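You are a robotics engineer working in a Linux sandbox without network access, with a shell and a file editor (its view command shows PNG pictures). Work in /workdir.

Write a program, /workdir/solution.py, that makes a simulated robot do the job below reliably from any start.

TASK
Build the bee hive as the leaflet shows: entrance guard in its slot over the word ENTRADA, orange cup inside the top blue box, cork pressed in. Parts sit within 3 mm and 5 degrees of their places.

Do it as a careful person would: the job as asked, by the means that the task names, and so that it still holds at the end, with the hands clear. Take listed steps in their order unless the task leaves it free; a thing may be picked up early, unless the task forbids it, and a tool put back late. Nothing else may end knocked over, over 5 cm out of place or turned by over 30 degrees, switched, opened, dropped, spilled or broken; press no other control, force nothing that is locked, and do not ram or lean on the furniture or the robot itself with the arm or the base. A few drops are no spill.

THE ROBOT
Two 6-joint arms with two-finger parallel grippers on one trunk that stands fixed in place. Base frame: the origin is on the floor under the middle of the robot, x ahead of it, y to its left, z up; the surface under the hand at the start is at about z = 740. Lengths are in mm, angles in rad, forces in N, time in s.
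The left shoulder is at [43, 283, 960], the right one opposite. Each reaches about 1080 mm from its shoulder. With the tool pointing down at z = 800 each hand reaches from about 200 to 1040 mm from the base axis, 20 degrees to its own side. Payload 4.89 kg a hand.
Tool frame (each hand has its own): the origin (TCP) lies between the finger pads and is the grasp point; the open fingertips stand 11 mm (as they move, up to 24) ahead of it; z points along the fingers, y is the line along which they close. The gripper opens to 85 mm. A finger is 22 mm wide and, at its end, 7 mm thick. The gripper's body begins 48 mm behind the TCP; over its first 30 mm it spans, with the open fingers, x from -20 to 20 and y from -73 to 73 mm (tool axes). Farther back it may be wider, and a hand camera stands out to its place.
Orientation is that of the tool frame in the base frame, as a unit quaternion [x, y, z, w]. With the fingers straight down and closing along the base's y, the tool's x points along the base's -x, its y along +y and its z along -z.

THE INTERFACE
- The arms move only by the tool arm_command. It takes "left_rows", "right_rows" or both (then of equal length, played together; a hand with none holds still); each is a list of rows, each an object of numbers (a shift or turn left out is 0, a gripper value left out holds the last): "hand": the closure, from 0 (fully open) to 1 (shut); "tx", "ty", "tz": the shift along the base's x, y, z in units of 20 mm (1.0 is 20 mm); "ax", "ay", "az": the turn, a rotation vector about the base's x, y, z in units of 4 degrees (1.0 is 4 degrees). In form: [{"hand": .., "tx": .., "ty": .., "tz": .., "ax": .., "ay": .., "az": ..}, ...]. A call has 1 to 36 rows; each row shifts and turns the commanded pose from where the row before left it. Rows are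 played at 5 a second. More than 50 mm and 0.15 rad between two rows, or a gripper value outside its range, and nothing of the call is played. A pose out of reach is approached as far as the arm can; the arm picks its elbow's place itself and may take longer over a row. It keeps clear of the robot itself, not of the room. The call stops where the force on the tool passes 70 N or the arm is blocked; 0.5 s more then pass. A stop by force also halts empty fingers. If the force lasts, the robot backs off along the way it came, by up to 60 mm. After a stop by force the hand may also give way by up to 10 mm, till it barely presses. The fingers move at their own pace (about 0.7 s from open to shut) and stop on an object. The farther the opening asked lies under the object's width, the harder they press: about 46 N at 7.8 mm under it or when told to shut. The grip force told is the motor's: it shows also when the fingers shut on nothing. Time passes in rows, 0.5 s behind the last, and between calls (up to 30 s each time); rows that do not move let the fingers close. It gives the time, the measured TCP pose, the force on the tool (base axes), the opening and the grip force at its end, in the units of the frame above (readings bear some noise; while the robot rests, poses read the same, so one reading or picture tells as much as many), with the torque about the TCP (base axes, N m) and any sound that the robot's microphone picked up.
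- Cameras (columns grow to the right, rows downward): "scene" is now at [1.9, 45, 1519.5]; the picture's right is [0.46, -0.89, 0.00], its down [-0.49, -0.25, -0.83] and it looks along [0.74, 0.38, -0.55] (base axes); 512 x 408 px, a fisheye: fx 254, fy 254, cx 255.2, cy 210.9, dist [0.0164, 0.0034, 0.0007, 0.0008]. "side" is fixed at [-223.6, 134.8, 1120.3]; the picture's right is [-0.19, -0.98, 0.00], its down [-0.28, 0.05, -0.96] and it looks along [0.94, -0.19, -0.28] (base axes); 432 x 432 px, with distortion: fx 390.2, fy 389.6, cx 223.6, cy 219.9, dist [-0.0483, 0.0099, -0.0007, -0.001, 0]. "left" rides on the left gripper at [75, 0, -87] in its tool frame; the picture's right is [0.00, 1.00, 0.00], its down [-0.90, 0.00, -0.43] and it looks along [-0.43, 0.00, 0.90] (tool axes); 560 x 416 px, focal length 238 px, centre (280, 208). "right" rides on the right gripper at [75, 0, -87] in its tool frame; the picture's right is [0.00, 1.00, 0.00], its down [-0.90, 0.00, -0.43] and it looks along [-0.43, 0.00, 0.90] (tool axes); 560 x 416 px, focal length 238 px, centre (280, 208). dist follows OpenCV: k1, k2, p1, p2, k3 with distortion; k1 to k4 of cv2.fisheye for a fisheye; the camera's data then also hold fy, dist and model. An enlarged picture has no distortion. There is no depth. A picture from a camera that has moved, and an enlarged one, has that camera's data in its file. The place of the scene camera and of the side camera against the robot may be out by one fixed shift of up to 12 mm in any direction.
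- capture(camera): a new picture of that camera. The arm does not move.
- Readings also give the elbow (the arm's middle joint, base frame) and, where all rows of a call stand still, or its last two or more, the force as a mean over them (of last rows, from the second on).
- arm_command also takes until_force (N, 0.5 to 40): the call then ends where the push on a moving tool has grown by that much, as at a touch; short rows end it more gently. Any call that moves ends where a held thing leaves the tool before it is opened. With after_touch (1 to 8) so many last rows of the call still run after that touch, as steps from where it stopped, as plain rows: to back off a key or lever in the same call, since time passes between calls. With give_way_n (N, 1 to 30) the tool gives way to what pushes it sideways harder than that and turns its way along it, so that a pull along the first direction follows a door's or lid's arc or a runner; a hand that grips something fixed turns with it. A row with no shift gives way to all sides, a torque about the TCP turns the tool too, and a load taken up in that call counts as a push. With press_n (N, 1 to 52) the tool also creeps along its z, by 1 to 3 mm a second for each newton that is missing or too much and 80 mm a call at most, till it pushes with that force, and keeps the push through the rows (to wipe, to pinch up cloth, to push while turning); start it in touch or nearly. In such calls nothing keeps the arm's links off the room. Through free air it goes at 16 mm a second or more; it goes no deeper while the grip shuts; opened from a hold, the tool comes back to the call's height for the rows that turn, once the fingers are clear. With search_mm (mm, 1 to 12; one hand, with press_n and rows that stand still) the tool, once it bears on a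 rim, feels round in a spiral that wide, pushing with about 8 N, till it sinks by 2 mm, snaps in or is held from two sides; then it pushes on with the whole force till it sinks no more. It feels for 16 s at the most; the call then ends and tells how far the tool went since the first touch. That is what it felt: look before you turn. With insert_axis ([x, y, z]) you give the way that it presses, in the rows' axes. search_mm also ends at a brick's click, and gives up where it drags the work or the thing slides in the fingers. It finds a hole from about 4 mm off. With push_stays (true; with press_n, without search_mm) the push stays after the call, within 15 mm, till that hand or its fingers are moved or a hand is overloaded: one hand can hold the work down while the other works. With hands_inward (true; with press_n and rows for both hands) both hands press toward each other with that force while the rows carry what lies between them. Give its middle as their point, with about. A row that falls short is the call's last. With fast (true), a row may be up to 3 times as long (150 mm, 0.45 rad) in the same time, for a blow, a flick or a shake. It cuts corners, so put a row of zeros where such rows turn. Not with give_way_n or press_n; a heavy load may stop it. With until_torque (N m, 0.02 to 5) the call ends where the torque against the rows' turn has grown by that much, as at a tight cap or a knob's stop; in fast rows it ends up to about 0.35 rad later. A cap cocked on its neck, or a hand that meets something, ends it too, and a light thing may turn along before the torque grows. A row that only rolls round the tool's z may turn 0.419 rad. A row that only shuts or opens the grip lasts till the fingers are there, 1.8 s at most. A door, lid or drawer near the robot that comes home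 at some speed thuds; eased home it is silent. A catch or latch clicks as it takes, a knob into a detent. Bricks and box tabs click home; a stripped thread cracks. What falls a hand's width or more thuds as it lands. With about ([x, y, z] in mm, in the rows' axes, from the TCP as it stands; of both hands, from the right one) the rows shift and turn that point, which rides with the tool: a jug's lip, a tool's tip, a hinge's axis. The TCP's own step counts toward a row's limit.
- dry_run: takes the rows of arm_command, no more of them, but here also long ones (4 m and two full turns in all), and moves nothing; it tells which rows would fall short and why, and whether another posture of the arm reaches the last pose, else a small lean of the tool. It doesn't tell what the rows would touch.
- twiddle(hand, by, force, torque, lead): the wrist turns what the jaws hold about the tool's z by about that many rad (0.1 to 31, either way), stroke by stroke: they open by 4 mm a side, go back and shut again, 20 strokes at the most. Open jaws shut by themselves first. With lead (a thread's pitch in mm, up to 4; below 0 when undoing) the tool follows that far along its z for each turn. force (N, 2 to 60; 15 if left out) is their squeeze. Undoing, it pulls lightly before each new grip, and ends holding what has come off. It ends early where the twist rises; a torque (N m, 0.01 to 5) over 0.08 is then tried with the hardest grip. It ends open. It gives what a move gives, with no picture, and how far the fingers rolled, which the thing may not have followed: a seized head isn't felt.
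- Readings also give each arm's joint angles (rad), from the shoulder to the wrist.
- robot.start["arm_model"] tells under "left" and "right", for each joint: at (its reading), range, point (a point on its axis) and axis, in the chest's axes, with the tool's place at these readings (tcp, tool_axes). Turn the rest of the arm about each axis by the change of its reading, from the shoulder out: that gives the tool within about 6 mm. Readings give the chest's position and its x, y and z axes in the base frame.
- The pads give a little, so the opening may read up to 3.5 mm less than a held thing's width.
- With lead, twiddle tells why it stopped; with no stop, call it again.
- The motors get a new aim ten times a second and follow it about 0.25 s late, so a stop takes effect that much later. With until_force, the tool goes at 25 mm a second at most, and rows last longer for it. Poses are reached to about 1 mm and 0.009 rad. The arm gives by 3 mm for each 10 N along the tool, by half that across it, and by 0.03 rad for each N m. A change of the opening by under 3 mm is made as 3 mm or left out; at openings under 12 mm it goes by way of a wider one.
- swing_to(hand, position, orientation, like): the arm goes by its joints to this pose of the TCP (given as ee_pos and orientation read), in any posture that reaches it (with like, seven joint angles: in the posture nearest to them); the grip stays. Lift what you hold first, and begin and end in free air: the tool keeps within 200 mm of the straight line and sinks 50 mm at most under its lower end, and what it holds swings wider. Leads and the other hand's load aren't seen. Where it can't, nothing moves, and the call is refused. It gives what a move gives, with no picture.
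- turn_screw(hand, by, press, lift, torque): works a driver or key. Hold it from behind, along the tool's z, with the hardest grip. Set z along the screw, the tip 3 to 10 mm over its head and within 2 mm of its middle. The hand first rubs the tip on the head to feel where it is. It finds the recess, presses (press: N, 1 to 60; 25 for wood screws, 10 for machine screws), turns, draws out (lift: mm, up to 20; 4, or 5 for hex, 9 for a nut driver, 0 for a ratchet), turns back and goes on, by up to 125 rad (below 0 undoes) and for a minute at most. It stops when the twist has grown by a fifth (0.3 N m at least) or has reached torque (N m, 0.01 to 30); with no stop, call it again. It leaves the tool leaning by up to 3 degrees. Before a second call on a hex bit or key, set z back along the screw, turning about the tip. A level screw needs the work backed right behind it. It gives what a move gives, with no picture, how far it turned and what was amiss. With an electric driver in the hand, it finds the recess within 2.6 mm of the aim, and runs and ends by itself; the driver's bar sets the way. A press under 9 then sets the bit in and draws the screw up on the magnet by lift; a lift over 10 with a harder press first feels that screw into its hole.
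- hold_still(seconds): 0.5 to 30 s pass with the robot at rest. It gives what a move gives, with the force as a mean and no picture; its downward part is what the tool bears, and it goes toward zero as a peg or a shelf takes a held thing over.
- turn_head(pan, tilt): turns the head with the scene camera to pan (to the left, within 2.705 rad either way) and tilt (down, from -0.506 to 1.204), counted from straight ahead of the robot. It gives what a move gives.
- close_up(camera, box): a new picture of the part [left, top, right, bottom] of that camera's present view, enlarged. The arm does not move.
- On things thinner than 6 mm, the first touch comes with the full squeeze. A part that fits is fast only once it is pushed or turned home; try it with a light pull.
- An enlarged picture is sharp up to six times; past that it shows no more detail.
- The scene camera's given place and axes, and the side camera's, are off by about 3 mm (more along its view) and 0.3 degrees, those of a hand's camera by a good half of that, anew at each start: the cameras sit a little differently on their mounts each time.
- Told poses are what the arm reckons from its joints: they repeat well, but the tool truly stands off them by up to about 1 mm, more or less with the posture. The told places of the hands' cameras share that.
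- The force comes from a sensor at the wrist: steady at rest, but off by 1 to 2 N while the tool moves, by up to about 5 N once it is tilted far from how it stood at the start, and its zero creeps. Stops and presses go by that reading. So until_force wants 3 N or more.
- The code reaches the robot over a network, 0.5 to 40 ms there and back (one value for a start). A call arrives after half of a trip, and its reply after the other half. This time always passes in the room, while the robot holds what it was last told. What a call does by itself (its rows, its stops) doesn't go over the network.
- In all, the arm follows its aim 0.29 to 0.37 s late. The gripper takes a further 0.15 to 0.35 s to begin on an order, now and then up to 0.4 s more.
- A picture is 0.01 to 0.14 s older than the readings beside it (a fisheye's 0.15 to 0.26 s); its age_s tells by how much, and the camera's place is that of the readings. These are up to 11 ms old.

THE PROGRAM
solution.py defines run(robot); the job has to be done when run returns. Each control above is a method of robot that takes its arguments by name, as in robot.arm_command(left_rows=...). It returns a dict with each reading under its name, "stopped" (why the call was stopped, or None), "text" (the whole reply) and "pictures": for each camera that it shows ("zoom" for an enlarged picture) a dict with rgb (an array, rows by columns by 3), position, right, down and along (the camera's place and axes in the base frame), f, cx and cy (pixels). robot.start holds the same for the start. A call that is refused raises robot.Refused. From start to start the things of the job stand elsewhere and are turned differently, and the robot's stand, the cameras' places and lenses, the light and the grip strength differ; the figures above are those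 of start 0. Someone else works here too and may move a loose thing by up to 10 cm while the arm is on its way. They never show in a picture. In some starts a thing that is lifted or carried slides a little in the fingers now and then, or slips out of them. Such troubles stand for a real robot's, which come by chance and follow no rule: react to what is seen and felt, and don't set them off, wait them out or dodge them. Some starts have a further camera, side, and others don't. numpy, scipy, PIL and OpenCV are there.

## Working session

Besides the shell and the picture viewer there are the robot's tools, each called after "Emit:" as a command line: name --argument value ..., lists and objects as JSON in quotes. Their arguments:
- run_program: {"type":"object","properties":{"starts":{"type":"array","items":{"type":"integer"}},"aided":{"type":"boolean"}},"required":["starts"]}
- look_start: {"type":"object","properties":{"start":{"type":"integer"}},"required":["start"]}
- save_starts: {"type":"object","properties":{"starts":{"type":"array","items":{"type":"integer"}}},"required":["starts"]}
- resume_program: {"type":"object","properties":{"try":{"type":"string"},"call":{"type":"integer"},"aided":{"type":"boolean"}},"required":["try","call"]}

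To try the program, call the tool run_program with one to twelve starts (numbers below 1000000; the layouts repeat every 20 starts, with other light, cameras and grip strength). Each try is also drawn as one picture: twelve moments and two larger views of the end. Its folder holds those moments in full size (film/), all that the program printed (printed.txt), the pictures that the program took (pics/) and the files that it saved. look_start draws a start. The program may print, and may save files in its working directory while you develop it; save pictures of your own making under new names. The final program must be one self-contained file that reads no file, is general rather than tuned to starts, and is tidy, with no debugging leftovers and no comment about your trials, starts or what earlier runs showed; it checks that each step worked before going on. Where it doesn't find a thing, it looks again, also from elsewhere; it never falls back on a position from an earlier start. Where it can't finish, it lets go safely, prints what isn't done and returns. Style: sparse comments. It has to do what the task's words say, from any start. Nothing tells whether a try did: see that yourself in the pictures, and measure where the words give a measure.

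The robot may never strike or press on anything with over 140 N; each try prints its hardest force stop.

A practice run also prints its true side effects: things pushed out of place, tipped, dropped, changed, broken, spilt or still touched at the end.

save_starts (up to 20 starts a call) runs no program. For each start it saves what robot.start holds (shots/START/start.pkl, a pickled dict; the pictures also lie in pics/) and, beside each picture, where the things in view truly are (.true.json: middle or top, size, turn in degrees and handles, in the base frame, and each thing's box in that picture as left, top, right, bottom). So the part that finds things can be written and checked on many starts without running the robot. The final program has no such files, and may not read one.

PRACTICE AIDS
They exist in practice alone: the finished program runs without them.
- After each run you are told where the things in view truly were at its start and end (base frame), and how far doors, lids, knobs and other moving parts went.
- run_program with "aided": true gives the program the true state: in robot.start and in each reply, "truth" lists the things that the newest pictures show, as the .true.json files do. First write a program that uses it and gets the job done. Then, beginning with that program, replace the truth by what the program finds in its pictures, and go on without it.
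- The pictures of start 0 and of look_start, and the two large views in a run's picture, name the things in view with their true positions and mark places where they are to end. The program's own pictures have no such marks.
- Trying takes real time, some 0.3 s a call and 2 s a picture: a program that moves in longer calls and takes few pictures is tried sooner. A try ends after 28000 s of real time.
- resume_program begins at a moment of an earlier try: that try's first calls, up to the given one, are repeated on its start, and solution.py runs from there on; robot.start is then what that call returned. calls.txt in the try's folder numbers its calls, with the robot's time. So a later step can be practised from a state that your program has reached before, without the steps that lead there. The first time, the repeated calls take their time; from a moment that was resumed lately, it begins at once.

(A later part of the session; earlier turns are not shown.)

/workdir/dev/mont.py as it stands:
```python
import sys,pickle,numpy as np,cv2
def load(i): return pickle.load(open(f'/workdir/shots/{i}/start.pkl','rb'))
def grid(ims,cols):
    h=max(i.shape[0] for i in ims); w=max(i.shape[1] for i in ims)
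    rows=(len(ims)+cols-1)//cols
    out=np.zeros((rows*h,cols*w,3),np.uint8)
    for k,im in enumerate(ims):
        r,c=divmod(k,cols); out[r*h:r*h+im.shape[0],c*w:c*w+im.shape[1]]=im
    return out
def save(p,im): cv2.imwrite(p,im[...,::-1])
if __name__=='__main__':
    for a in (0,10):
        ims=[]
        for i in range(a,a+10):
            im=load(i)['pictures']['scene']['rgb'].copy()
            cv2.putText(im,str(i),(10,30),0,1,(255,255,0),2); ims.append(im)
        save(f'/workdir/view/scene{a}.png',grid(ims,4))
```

View /workdir/view/scene0.png

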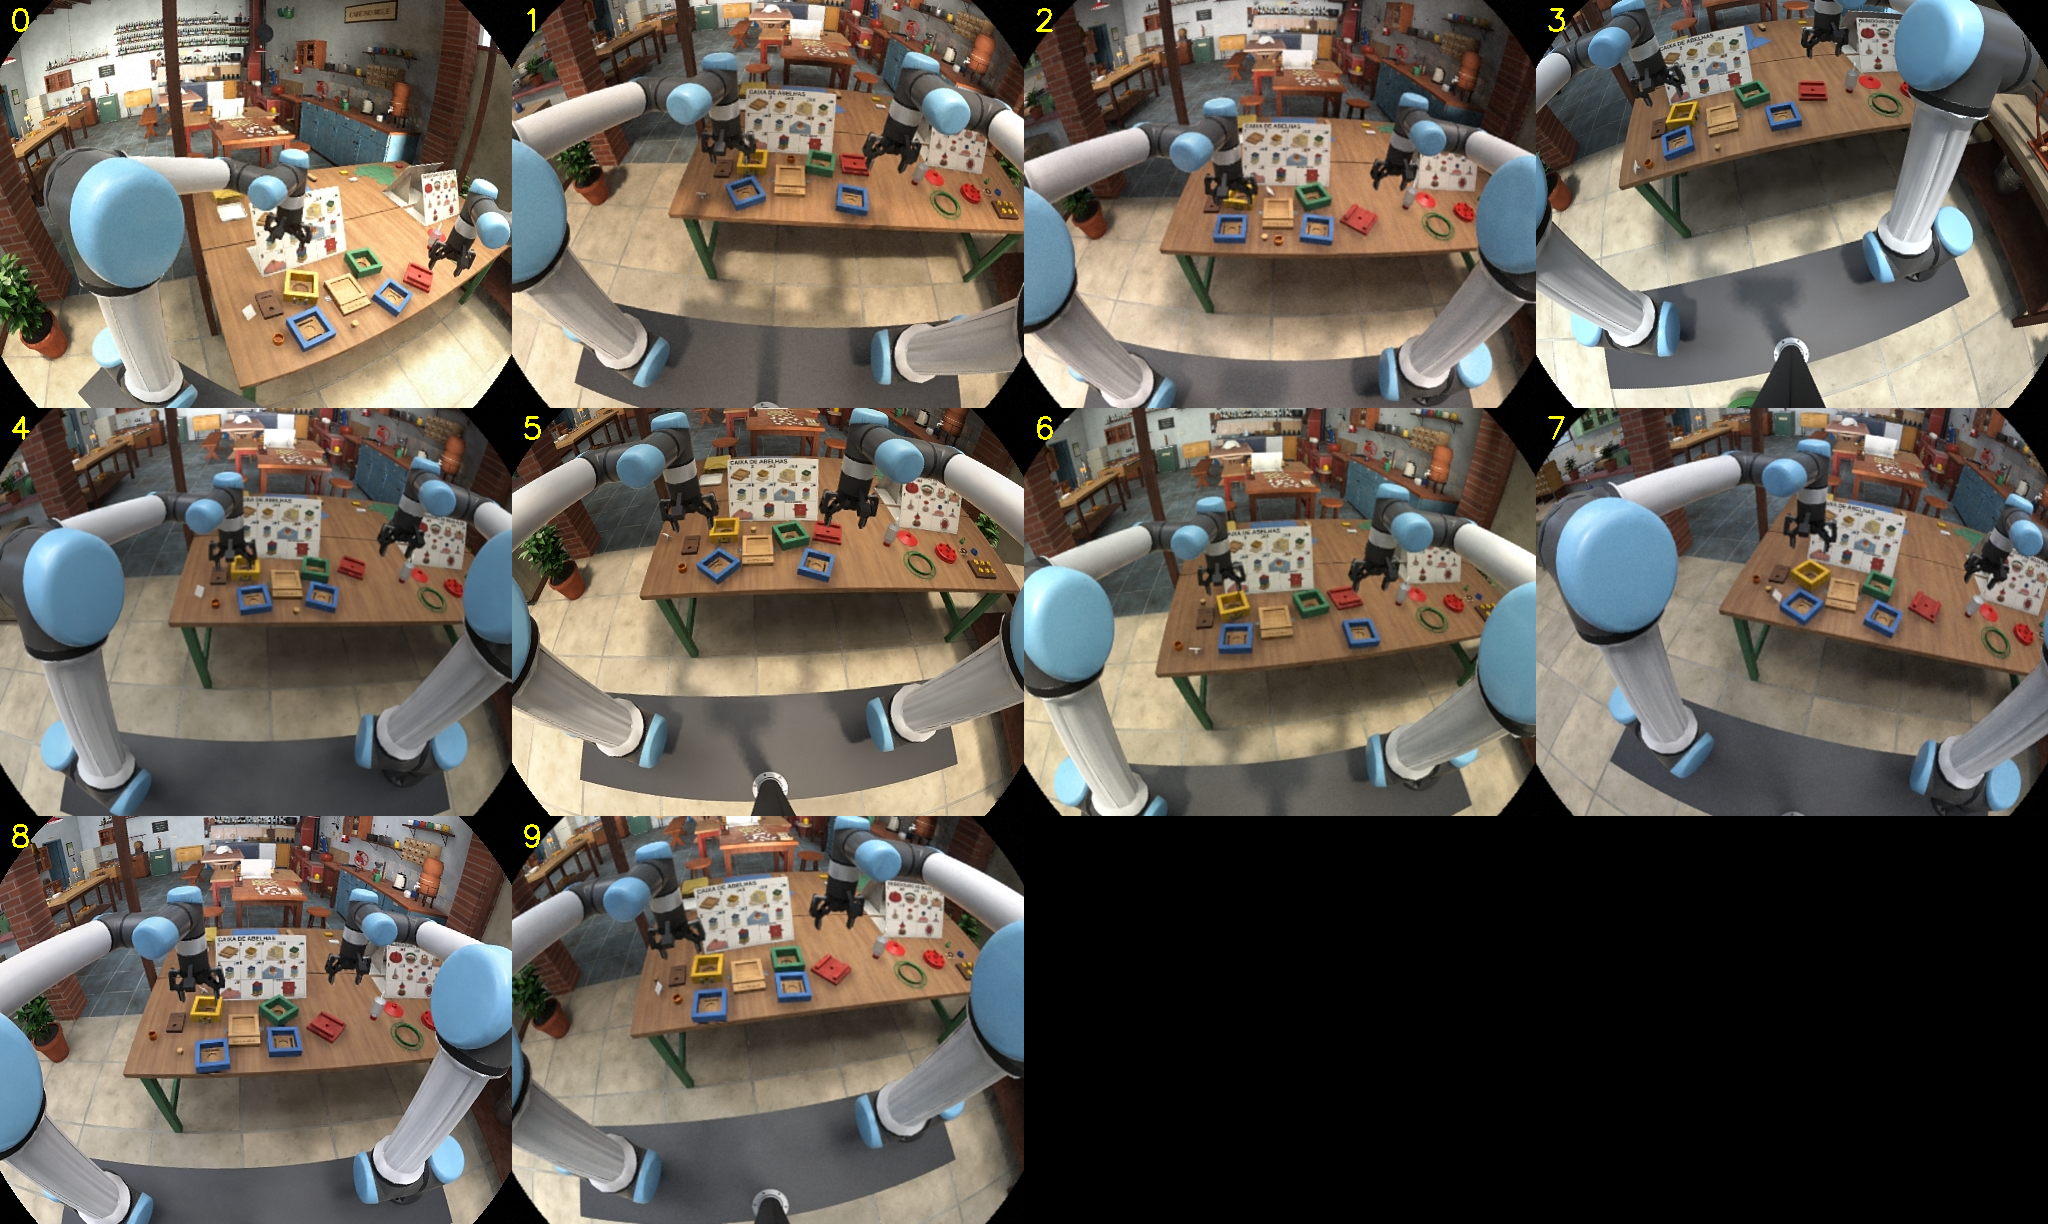

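View /workdir/view/scene10.png

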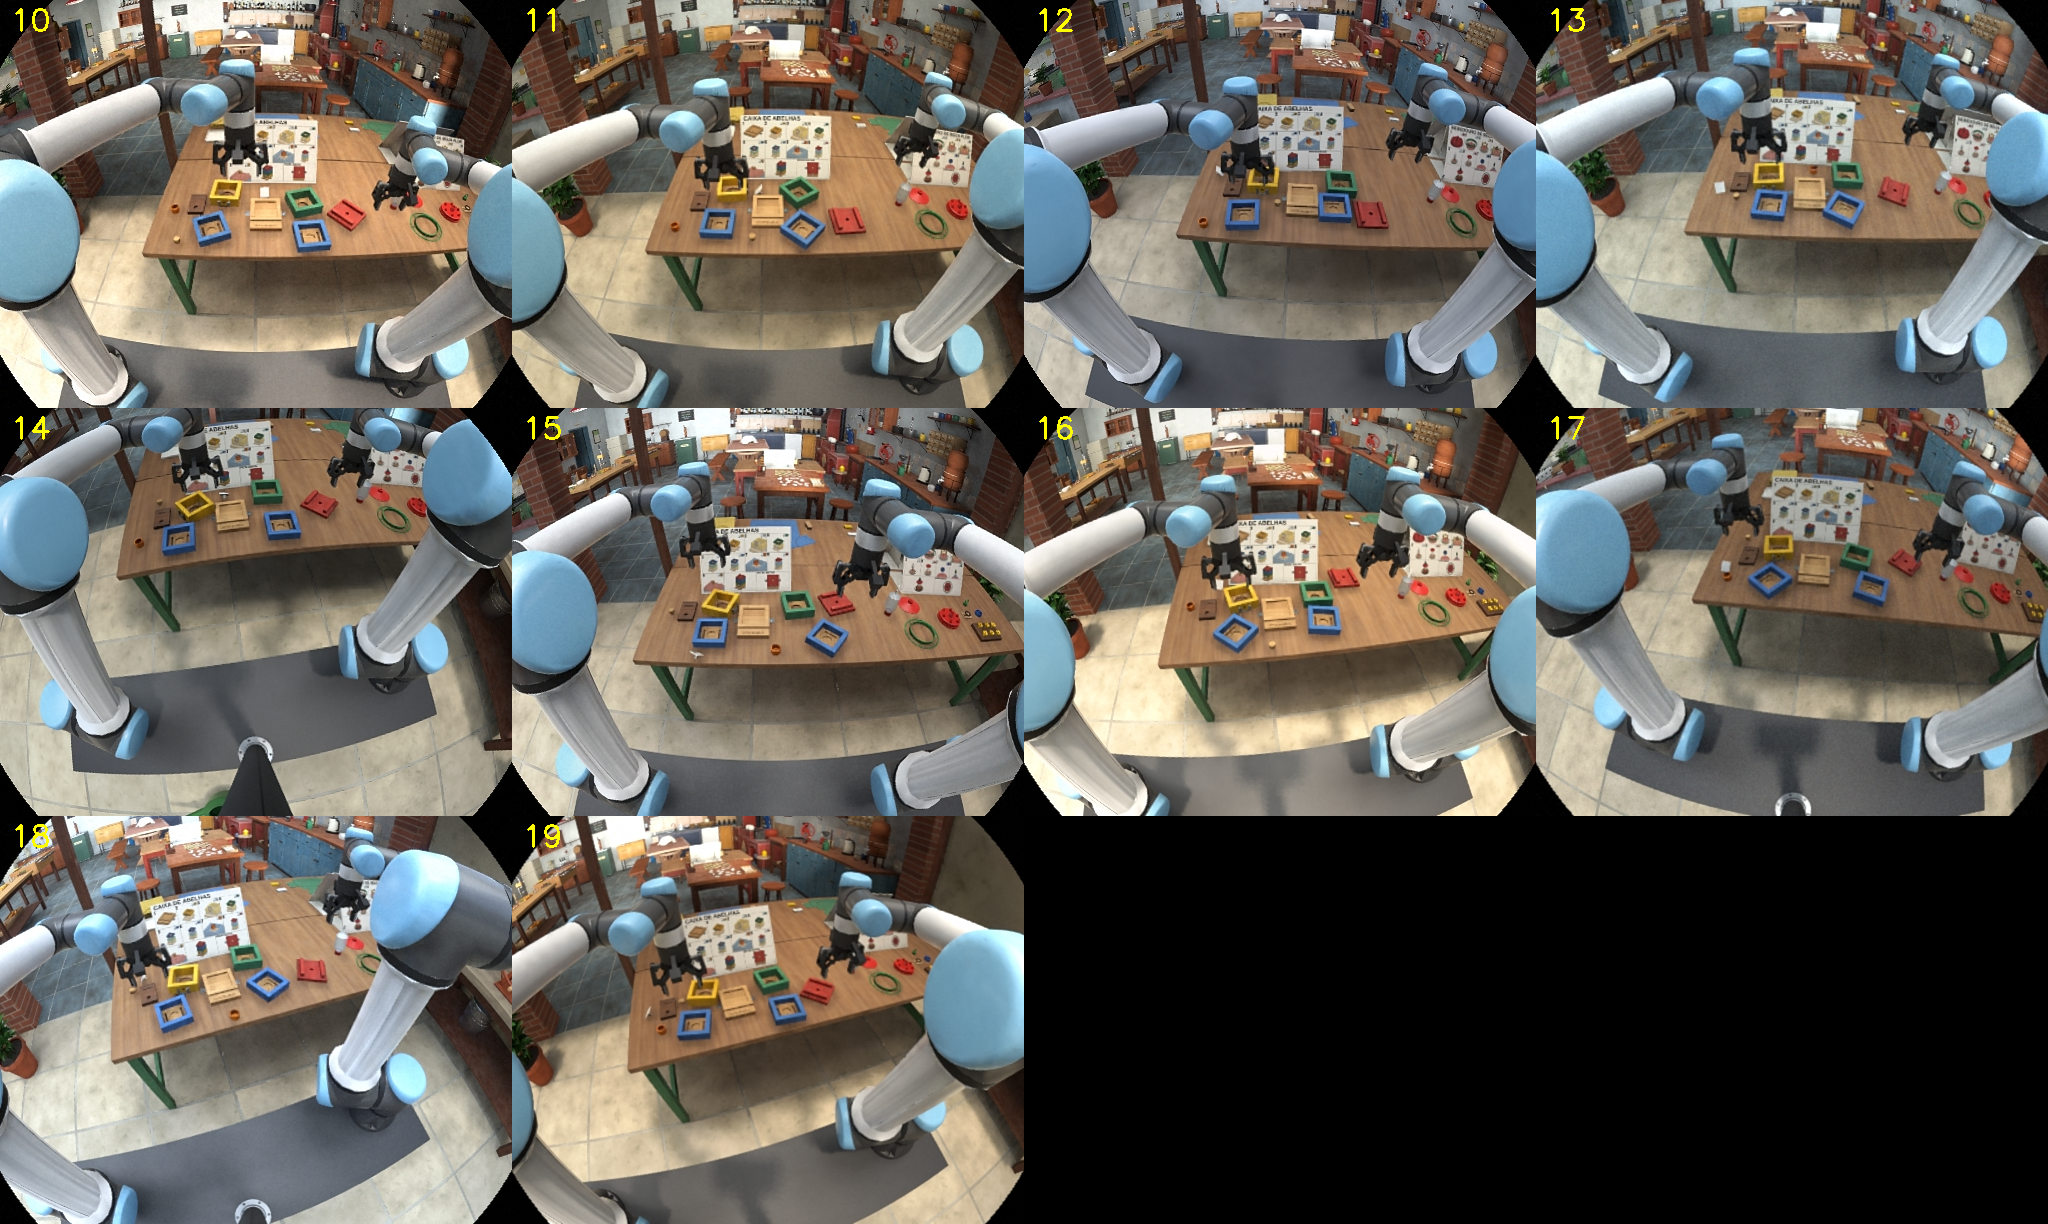

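```bash
cd /workdir; cat > solution.py <<'E'
import numpy as np, cv2, pickle
def run(robot):
    s=robot.start
    print(s.keys())
    print(s.get('truth'))
    r=robot.arm_command(left_rows=[{"ty":2.0,"tx":-1.0}]*4)
    print(r['text']); print(r.keys(), list(r['pictures']))
    r=robot.close_up(camera="scene",box=[220,108,335,190])
    print(r['text']); print({k:v for k,v in r['pictures']['zoom'].items() if k!='rgb'}, r['pictures']['zoom']['rgb'].shape)
    r=robot.close_up(camera="scene",box=[170,165,370,260])
    r=robot.capture(camera="side")
    print(r['text'])
E
```

```text
(no output)
```

Emit:
run_program --starts '[11]' --aided true

```text
start 11: the program ran to its end; ended at 2 s after 4 calls; force stops 0; side effects: none; picture: runs/002_start11/film.png
truly, at the start (base frame, mm): entrance guard middle [841.0, 47.0, 753.0], turned -6.0 degrees; brood box middle [843.0, 162.0, 766.0], turned 5.0 degrees; upper brood box middle [820.0, -124.0, 766.0], turned -146.0 degrees; honey super middle [644.0, 202.0, 761.0], turned -92.0 degrees; honey super middle [618.0, -123.0, 761.0], turned -132.0 degrees; feeder cup middle [632.0, 381.0, 753.0], turned -35.0 degrees; hive lid middle [667.0, -310.0, 760.0], turned -87.0 degrees; vent cork middle [583.0, 67.0, 754.0], turned -97.0 degrees; feeder bottle middle [780.0, -595.0, 822.0], turned 180.0 degrees; parts block middle [785.0, 305.0, 748.0], turned -90.0 degrees; perch ring middle [655.0, -730.0, 747.0], turned -90.0 degrees
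truly, at the end (base frame, mm): entrance guard middle [841.0, 47.0, 753.0], turned -6.0 degrees; brood box middle [843.0, 162.0, 766.0], turned 5.0 degrees; upper brood box middle [820.0, -124.0, 766.0], turned -146.0 degrees; honey super middle [644.0, 202.0, 761.0], turned -92.0 degrees; honey super middle [618.0, -123.0, 761.0], turned -132.0 degrees; feeder cup middle [632.0, 381.0, 753.0], turned -35.0 degrees; hive lid middle [667.0, -310.0, 760.0], turned -87.0 degrees; vent cork middle [583.0, 67.0, 754.0], turned -97.0 degrees; feeder bottle middle [780.0, -595.0, 822.0], turned 180.0 degrees; parts block middle [785.0, 305.0, 748.0], turned -90.0 degrees; perch ring middle [655.0, -730.0, 747.0], turned -90.0 degrees
32.0, 'tilt': 0, 'foot_top_z': [740.0, 782.0]}, {'name': 'feeder cup', 'centre': [632.0, 381.0, 753.0], 'size': [36.0, 36.0, 26.0], 'yaw': -35.0, 'tilt': 0, 'foot_top_z': [740.0, 766.0]}, {'name': 'hive lid', 'centre': [667.0, -310.0, 760.0], 'size': [128.0, 128.0, 40.0], 'yaw': -87.0, 'tilt': 0, 'foot_top_z': [740.0, 780.0]}, {'name': 'vent cork', 'centre': [583.0, 67.0, 754.0], 'size': [24.0, 24.0, 28.0], 'yaw': -97.0, 'tilt': 0, 'foot_top_z': [740.0, 768.0]}, {'name': 'feeder bottle', 'centre': [780.0, -595.0, 822.0], 'size': [56.0, 56.0, 164.0], 'yaw': 180.0, 'tilt': 0, 'foot_top_z': [740.0, 904.0]}, {'name': 'parts block', 'centre': [785.0, 305.0, 748.0], 'size': [70.0, 110.0, 17.0], 'yaw': -90.0, 'tilt': 0, 'foot_top_z': [740.0, 757.0]}, {'name': 'perch ring', 'centre': [655.0, -730.0, 747.0], 'size': [177.0, 177.0, 16.0], 'yaw': -90.0, 'tilt': 0, 'foot_top_z': [739.0, 755.0]}]
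time: 1.5
left_ee_pos: [464.6, 293.7, 1038.3]
left_orientation: [0.0, 1.0, -0.003, 0.001]
left_ft_force: [0.1, -0.7, -0.2]
left_wrist_torque: [0.11, 0.02, -0.01]
left_finger_gap: 85.3
left_grip_force: 0.1
left_joint angles: [-0.021, -0.187, 0.0, 2.009, 1.824, 1.566, -0.021]
left_elbow: [-18.0, 411.0, 1377.9]
right_ee_pos: [620.5, -449.7, 1080.3]
right_orientation: [0.002, 1.0, 0.002, 0.003]
right_ft_force: [0.0, 0.0, 0.4]
right_wrist_torque: [0.0, -0.01, 0.01]
right_finger_gap: 85.3
right_grip_force: 0.1
right_joint angles: [-0.297, 0.133, 0.0, 1.59, 1.726, 1.566, -0.293]
right_elbow: [116.1, -430.1, 1380.9]
left joints allow a turn about the tool's z of: [2.967, -2.967]
chest position: [-0.1, 0.0, 960.2]
chest axes: [[1.0, 0.0001, 0.0], [-0.0001, 1.0, -0.0001], [0.0, 0.0001, 1.0]]
head pan, tilt: [0.003, 0.801]
dict_keys(['stopped', 'text', 'time', 'left_ee_pos', 'left_orientation', 'left_ft_force', 'left_wrist_torque', 'left_finger_gap', 'left_grip_force', 'left_joint angles', 'left_elbow', 'right_ee_pos', 'right_orientation', 'right_ft_force', 'right_wrist_torque', 'right_finger_gap', 'right_grip_force', 'right_joint angles', 'right_elbow', "left joints allow a turn about the tool's z of", 'chest position', 'chest axes', 'head pan, tilt', 'truth', 'pictures']) []
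4.11 times; it has an f, cx and cy of its own
{'position': array([2.8000e+00, 5.0000e-01, 1.4991e+03]), 'right': array([ 4.1e-03, -1.0e+00,  1.0e-04]), 'down': array([-0.7185, -0.003 , -0.6955]), 'along': array([ 0.6955,  0.0028, -0.7185]), 'f': 1043.7, 'cx': 153.6, 'cy': 529.9, 'age_s': 0.188} (512, 512, 3)
taken
```

```bash
cd /workdir; ls -R runs/002_start11; cat runs/002_start11/calls.txt
```

```text
runs/002_start11:
calls.txt
film
film.png
pics
printed.txt
solution.py

runs/002_start11/film:
00_0s.png
01_0s.png
02_0s.png
03_0s.png
04_0s.png
05_0s.png
06_2s.png
07_2s.png
08_2s.png
09_2s.png
10_2s.png
11_2s.png

runs/002_start11/pics:
000_left.json
000_left.png
000_right.json
000_right.png
000_scene.json
000_scene.png
000_side.json
000_side.png
002_zoom.json
002_zoom.png
003_zoom.json
003_zoom.png
004_side.json
004_side.png
1 1.5 s arm_command
2 1.5 s close_up
3 1.5 s close_up
4 1.6 s capture
```

View /workdir/runs/002_start11/film.png

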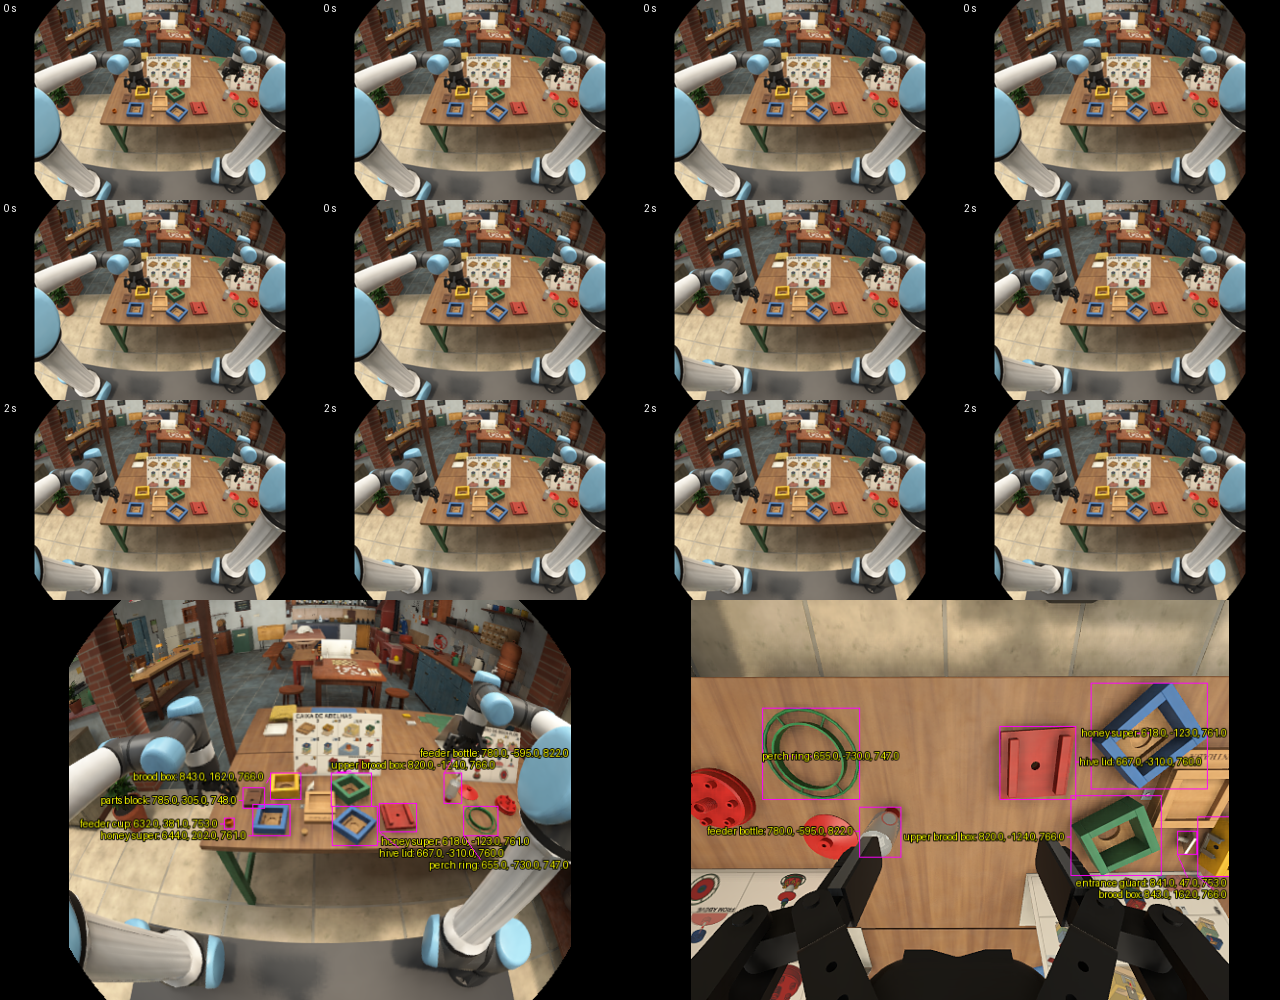

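View /workdir/runs/002_start11/pics/002_zoom.png

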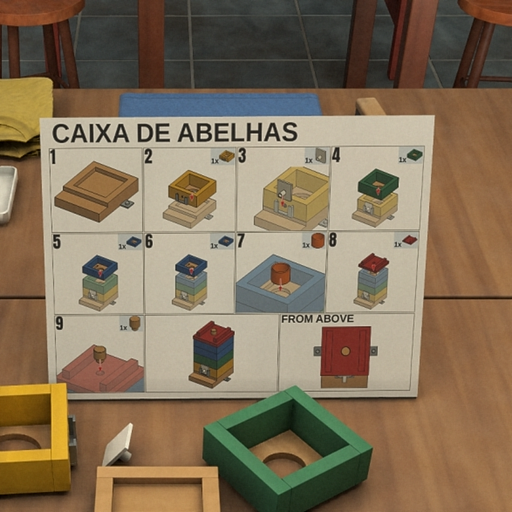

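View /workdir/runs/002_start11/pics/003_zoom.png

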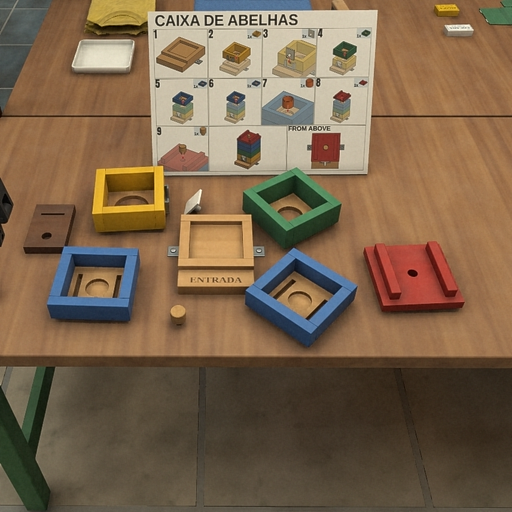

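```bash
cd /workdir; cat > dev/lib0.py <<'E'
import numpy as np, cv2, pickle
from scipy.spatial.transform import Rotation as Rot
DOWN=np.diag([-1.,1.,-1.])
CAMP=np.array([75.,0,-87]); CAMA=np.array([-0.4303,0,0.9027])
def Rz(a): return Rot.from_euler('z',a,degrees=True).as_matrix()
def Ry(a): return Rot.from_euler('y',a,degrees=True).as_matrix()
def Rx(a): return Rot.from_euler('x',a,degrees=True).as_matrix()
def proj(p,X):
    d=np.asarray(X,float)-p['position']; z=d@p['along']
    return np.stack([p['f']*(d@p['right'])/z+p['cx'],p['f']*(d@p['down'])/z+p['cy']],-1)
class B:
    def __init__(s,robot): s.r=robot; s.last=robot.start; s.n=0
    def pose(s,h): return np.array(s.last[h+'_ee_pos']),Rot.from_quat(s.last[h+'_orientation']).as_matrix()
    def cmd(s,h,rows,**k):
        s.last=s.r.arm_command(**{h+'_rows':rows},**k)
        if s.last['stopped']: print('STOP',s.last['stopped'])
        return s.last
    def go(s,h,p,R=None,hand=None,step=45,**k):
        p0,R0=s.pose(h)
        if R is None: R=R0
        d=np.asarray(p,float)-p0; w=Rot.from_matrix(R@R0.T).as_rotvec()
        n=int(max(1,np.ceil(np.linalg.norm(d)/step),np.ceil(np.linalg.norm(w)/0.14)))
        row=dict(zip(('tx','ty','tz'),(d/n/20).tolist())); row.update(zip(('ax','ay','az'),(np.degrees(w)/n/4).tolist()))
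        if hand is not None: row['hand']=hand
        r=s.cmd(h,[row]*n,**k)
        e=np.linalg.norm(s.pose(h)[0]-p)
        if e>3: print('off by',e,r['text'][:300])
        return r
    def campose(s,target,dist,az,el):
        # camera looks at target from direction (az: heading of view, el: depression)
        R=Rz(az)@Ry(-(64.51-el))@DOWN
        c=np.asarray(target,float)-dist*(R@CAMA)
        return c-R@CAMP,R
    def cam(s,h):
        p,R=s.pose(h)
        return dict(position=p+R@CAMP,right=R@[0,1,0],down=R@[-0.9027,0,-0.4303],along=R@CAMA,f=237.7,cx=280,cy=208)
    def zoom(s,h,X,half):
        c=s.cam(h); u=proj(c,X); d=(np.asarray(X,float)-c['position'])@c['along']
        r=half*c['f']/d
        box=[int(max(0,u[0]-r)),int(max(0,u[1]-r)),int(min(560,u[0]+r)),int(min(416,u[1]+r))]
        return s.r.close_up(camera=h,box=box)['pictures']['zoom']
E
cat dev/lib0.py > solution.py; cat >> solution.py <<'E'
def run(robot):
    b=B(robot)
    p,R=b.campose([975,10,873],300,0,25)
    print(p)
    b.go('left',p,R)
    robot.capture(camera='left')
    for z,x in ((945,1003),(870,975),(790,946)):
        for y in (160,60,-40,-140):
            b.zoom('left',[x,y,z],62)
E
```

```text
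(no output)
```

Emit:
run_program --starts '[11]' --aided true

```text
start 11: the program ran to its end; ended at 2 s after 14 calls; force stops 0; side effects: none; picture: runs/003_start11/film.png
truly, at the start (base frame, mm): entrance guard middle [841.0, 47.0, 753.0], turned -6.0 degrees; brood box middle [843.0, 162.0, 766.0], turned 5.0 degrees; upper brood box middle [820.0, -124.0, 766.0], turned -146.0 degrees; honey super middle [644.0, 202.0, 761.0], turned -92.0 degrees; honey super middle [618.0, -123.0, 761.0], turned -132.0 degrees; feeder cup middle [632.0, 381.0, 753.0], turned -35.0 degrees; hive lid middle [667.0, -310.0, 760.0], turned -87.0 degrees; vent cork middle [583.0, 67.0, 754.0], turned -97.0 degrees; feeder bottle middle [780.0, -595.0, 822.0], turned 180.0 degrees; parts block middle [785.0, 305.0, 748.0], turned -90.0 degrees; perch ring middle [655.0, -730.0, 747.0], turned -90.0 degrees
truly, at the end (base frame, mm): entrance guard middle [841.0, 47.0, 753.0], turned -6.0 degrees; brood box middle [843.0, 162.0, 766.0], turned 5.0 degrees; upper brood box middle [820.0, -124.0, 766.0], turned -146.0 degrees; honey super middle [644.0, 202.0, 761.0], turned -92.0 degrees; honey super middle [618.0, -123.0, 761.0], turned -132.0 degrees; feeder cup middle [632.0, 381.0, 753.0], turned -35.0 degrees; hive lid middle [667.0, -310.0, 760.0], turned -87.0 degrees; vent cork middle [583.0, 67.0, 754.0], turned -97.0 degrees; leaflet middle [1038.0, -75.0, 873.0], turned -89.0 degrees; feeder bottle middle [780.0, -595.0, 822.0], turned 180.0 degrees; parts block middle [785.0, 305.0, 748.0], turned -90.0 degrees; perch ring middle [655.0, -730.0, 747.0], turned -90.0 degrees
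[816.32654151  10.         980.39915163]
```

```bash
cd /workdir; cat > dev/g.py <<'E'
import sys,glob,cv2,numpy as np
sys.path.insert(0,'/workdir/dev')
from mont import grid
# usage: g.py out cols scale files...
out,cols,sc=sys.argv[1],int(sys.argv[2]),float(sys.argv[3])
ims=[]
for f in sys.argv[4:]:
    im=cv2.imread(f)
    if sc!=1: im=cv2.resize(im,None,fx=sc,fy=sc,interpolation=cv2.INTER_AREA if sc<1 else cv2.INTER_CUBIC)
    p=f.split('/'); cv2.putText(im,p[1][:3]+'/'+p[-1][:-4] if len(p)>2 else p[-1],(3,13),0,0.45,(0,255,255),1); ims.append(im)
cv2.imwrite('/workdir/view/'+out+'.png',grid(ims,cols))
E
python3 dev/g.py a 4 1 runs/003_start11/pics/0*_zoom.png
```

```text
(no output)
```

View /workdir/view/a.png

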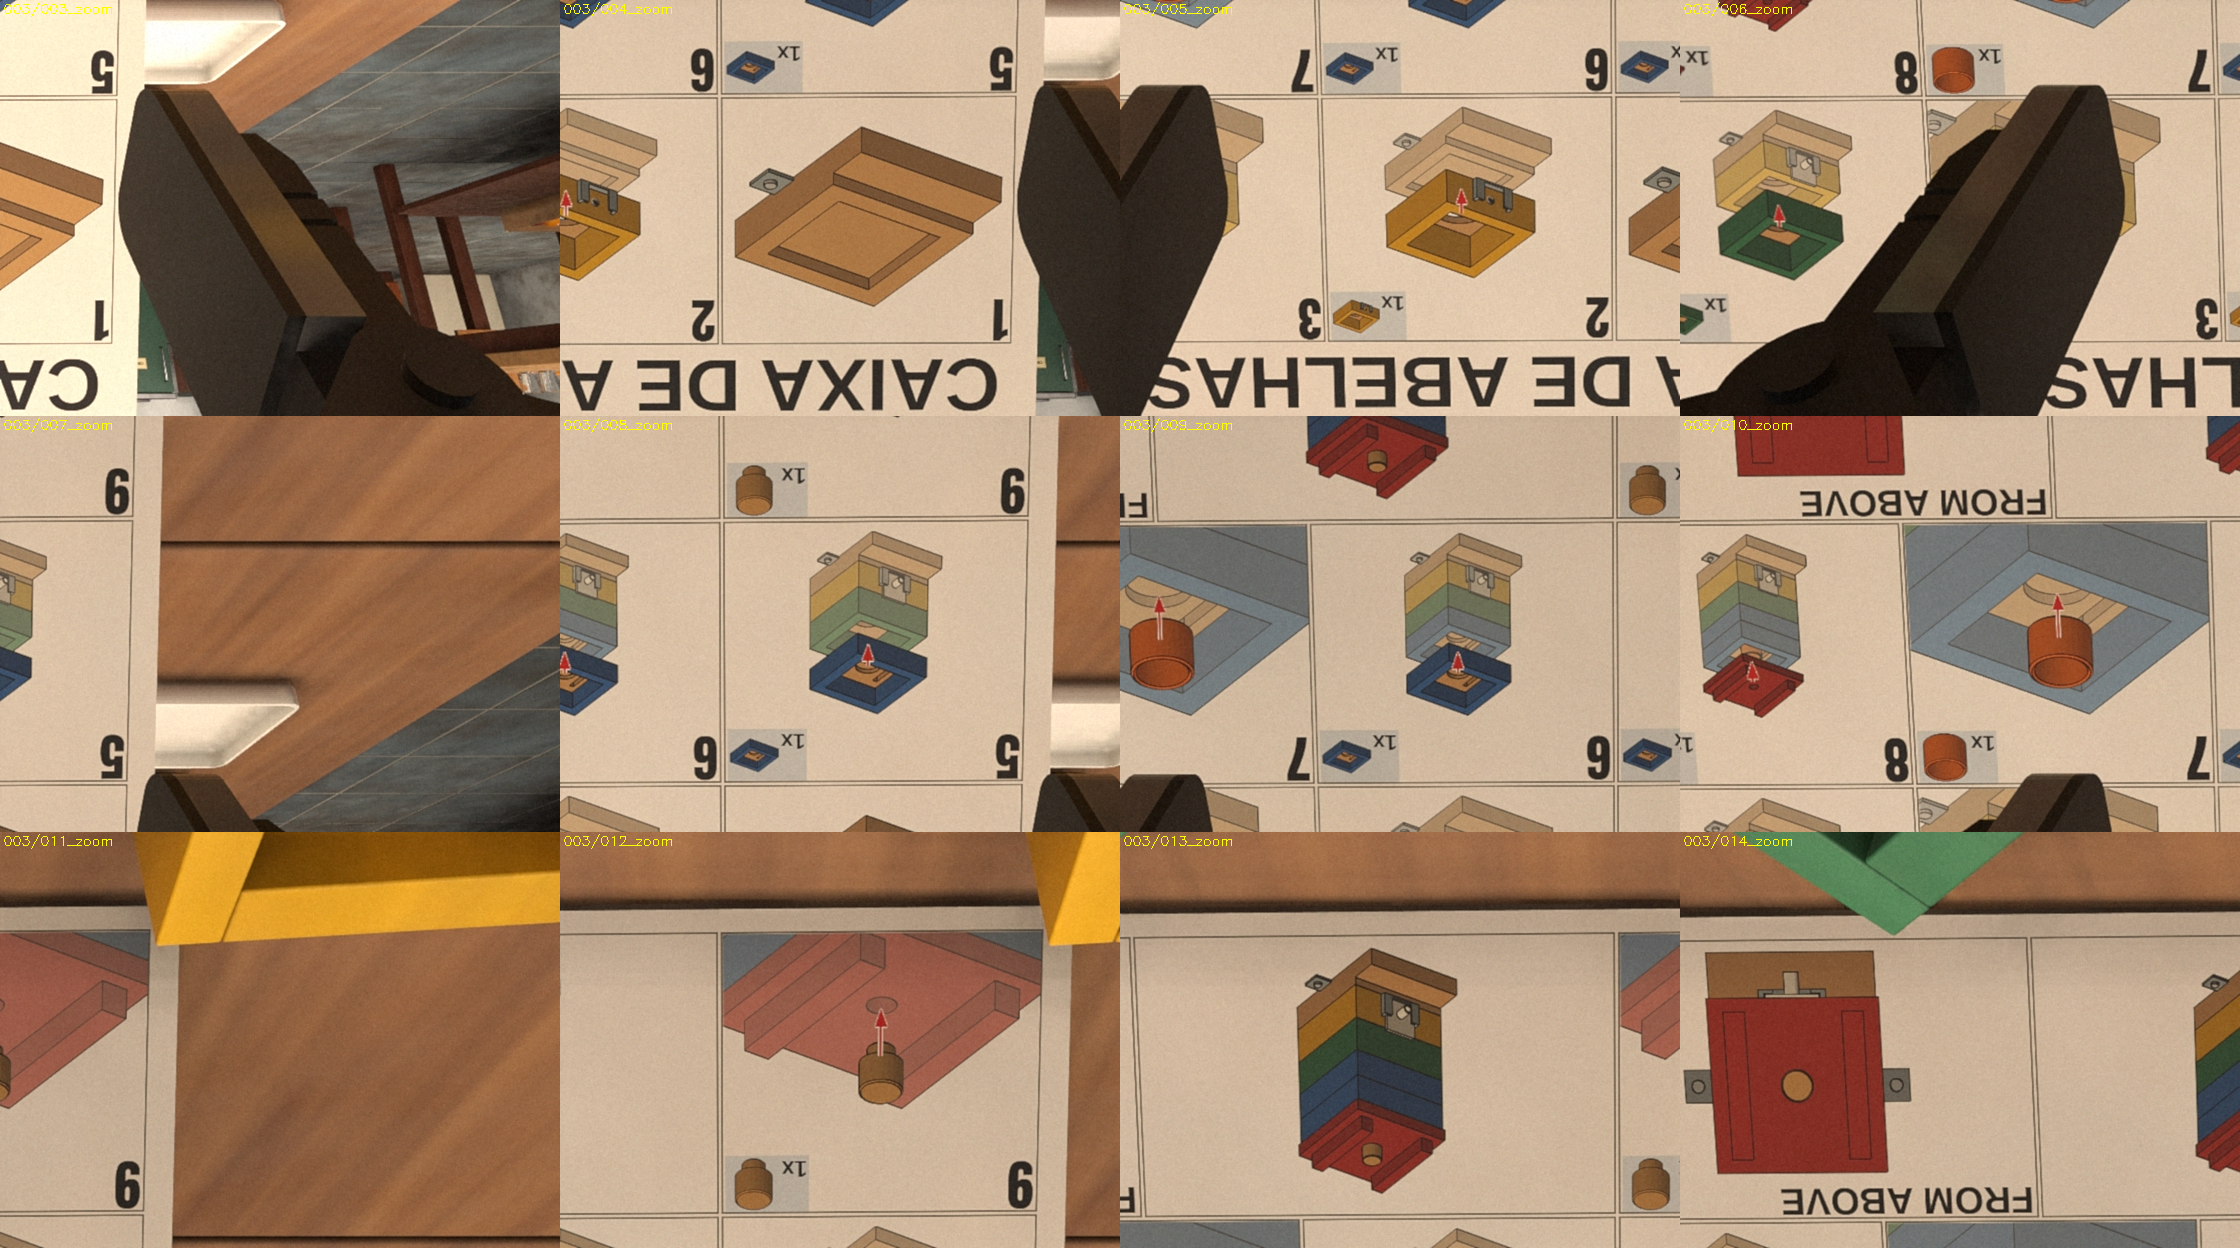

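```bash
cd /workdir; cat dev/lib0.py > solution.py; cat >> solution.py <<'E'
def run(robot):
    b=B(robot)
    p,R=b.campose([1000,-120,960],260,0,25)
    b.go('left',p,R)
    robot.capture(camera='left')
    for y,z,x in ((-25,945,1018),(-125,945,1018),(-225,945,1018),(-25,865,990),(-125,865,990),(-225,865,990)):
        b.zoom('left',[x,y,z],42)
    # guard from around
    b.go('left',[700,47,1050],DOWN)
    G=[841,47,753]
    for az,el in ((0,64.5),(0,90),(-60,55),(-120,55),(60,55),(120,64)):
        p,R=b.campose(G,250,az,el)
        b.go('left',[p[0],p[1],max(p[2],950)],R)
        b.go('left',p,R)
        b.zoom('left',G,36)
    # yellow rails
    Y=[843,162-66,766]
    for az,el in ((90,45),(50,50),(90,90)):
        p,R=b.campose(Y,250,az,el)
        b.go('left',p,R)
        b.zoom('left',Y,45)
E
```

```text
(no output)
```

Emit:
run_program --starts '[11]' --aided true

```text
start 11: the program ran to its end; ended at 32 s after 33 calls; force stops 0; side effects: none; picture: runs/004_start11/film.png
truly, at the start (base frame, mm): entrance guard middle [841.0, 47.0, 753.0], turned -6.0 degrees; brood box middle [843.0, 162.0, 766.0], turned 5.0 degrees; upper brood box middle [820.0, -124.0, 766.0], turned -146.0 degrees; honey super middle [644.0, 202.0, 761.0], turned -92.0 degrees; honey super middle [618.0, -123.0, 761.0], turned -132.0 degrees; feeder cup middle [632.0, 381.0, 753.0], turned -35.0 degrees; hive lid middle [667.0, -310.0, 760.0], turned -87.0 degrees; vent cork middle [583.0, 67.0, 754.0], turned -97.0 degrees; feeder bottle middle [780.0, -595.0, 822.0], turned 180.0 degrees; parts block middle [785.0, 305.0, 748.0], turned -90.0 degrees; perch ring middle [655.0, -730.0, 747.0], turned -90.0 degrees
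truly, at the end (base frame, mm): entrance guard middle [841.0, 47.0, 753.0], turned -6.0 degrees; brood box middle [843.0, 162.0, 766.0], turned 5.0 degrees; upper brood box middle [820.0, -124.0, 766.0], turned -146.0 degrees; honey super middle [644.0, 202.0, 761.0], turned -92.0 degrees; honey super middle [618.0, -123.0, 761.0], turned -132.0 degrees; feeder cup middle [632.0, 381.0, 753.0], turned -35.0 degrees; hive lid middle [667.0, -310.0, 760.0], turned -87.0 degrees; vent cork middle [583.0, 67.0, 754.0], turned -97.0 degrees; parts block middle [785.0, 305.0, 748.0], turned -90.0 degrees; leaflet middle [1038.0, -75.0, 873.0], turned -89.0 degrees; feeder bottle middle [780.0, -595.0, 822.0], turned 180.0 degrees; perch ring middle [655.0, -730.0, 747.0], turned -90.0 degrees
off by 51.27996096205885 time: 8.5
left_ee_pos: [833.8, 47.5, 915.0]
left_orientation: [-0.001, 0.996, -0.004, -0.088]
left_ft_force: [-0.8, 0.0, -0.5]
left_wrist_torque: [-0.01, -0.12, 0.01]
left_finger_gap: 85.3
left_grip_force: 0.0
left_joint angles: [0.276, 1.253, 0.0, 0.12, 1.204, 1.515, 0.274]
left_elbow: [445.8, 303.
off by 43.92464326905939 time: 9.4
left_ee_pos: [833.8, 47.6, 915.1]
left_orientation: [-0.001, 0.996, -0.004, -0.088]
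left_ft_force: [-0.7, -0.1, -0.5]
left_wrist_torque: [-0.01, -0.1, 0.0]
left_finger_gap: 85.3
left_grip_force: 0.1
left_joint angles: [0.276, 1.251, 0.0, 0.122, 1.204, 1.515, 0.274]
left_elbow: [445.8, 303.
off by 8.731084447069923 time: 27.2
left_ee_pos: [851.3, 18.5, 888.5]
left_orientation: [0.807, -0.586, -0.049, -0.052]
left_ft_force: [-0.1, -0.2, 1.0]
left_wrist_torque: [0.0, -0.01, 0.0]
left_finger_gap: 85.3
left_grip_force: 0.0
left_joint angles: [0.353, 1.323, 0.0, 0.068, 1.323, 1.698, 2.243]
left_elbow: [443.9, 270.8
```

```bash
cd /workdir; sed -i 's/    im=cv2.imread(f)/    im=cv2.imread(f)\n    if out.endswith("_r"): im=im[::-1,::-1].copy()/' dev/g.py; f=(runs/004_start11/pics/0*_zoom.png); python3 dev/g.py a_r 3 1 ${f[@]:0:6}; python3 dev/g.py b_r 3 1 ${f[@]:6}
```

```text
(no output)
```

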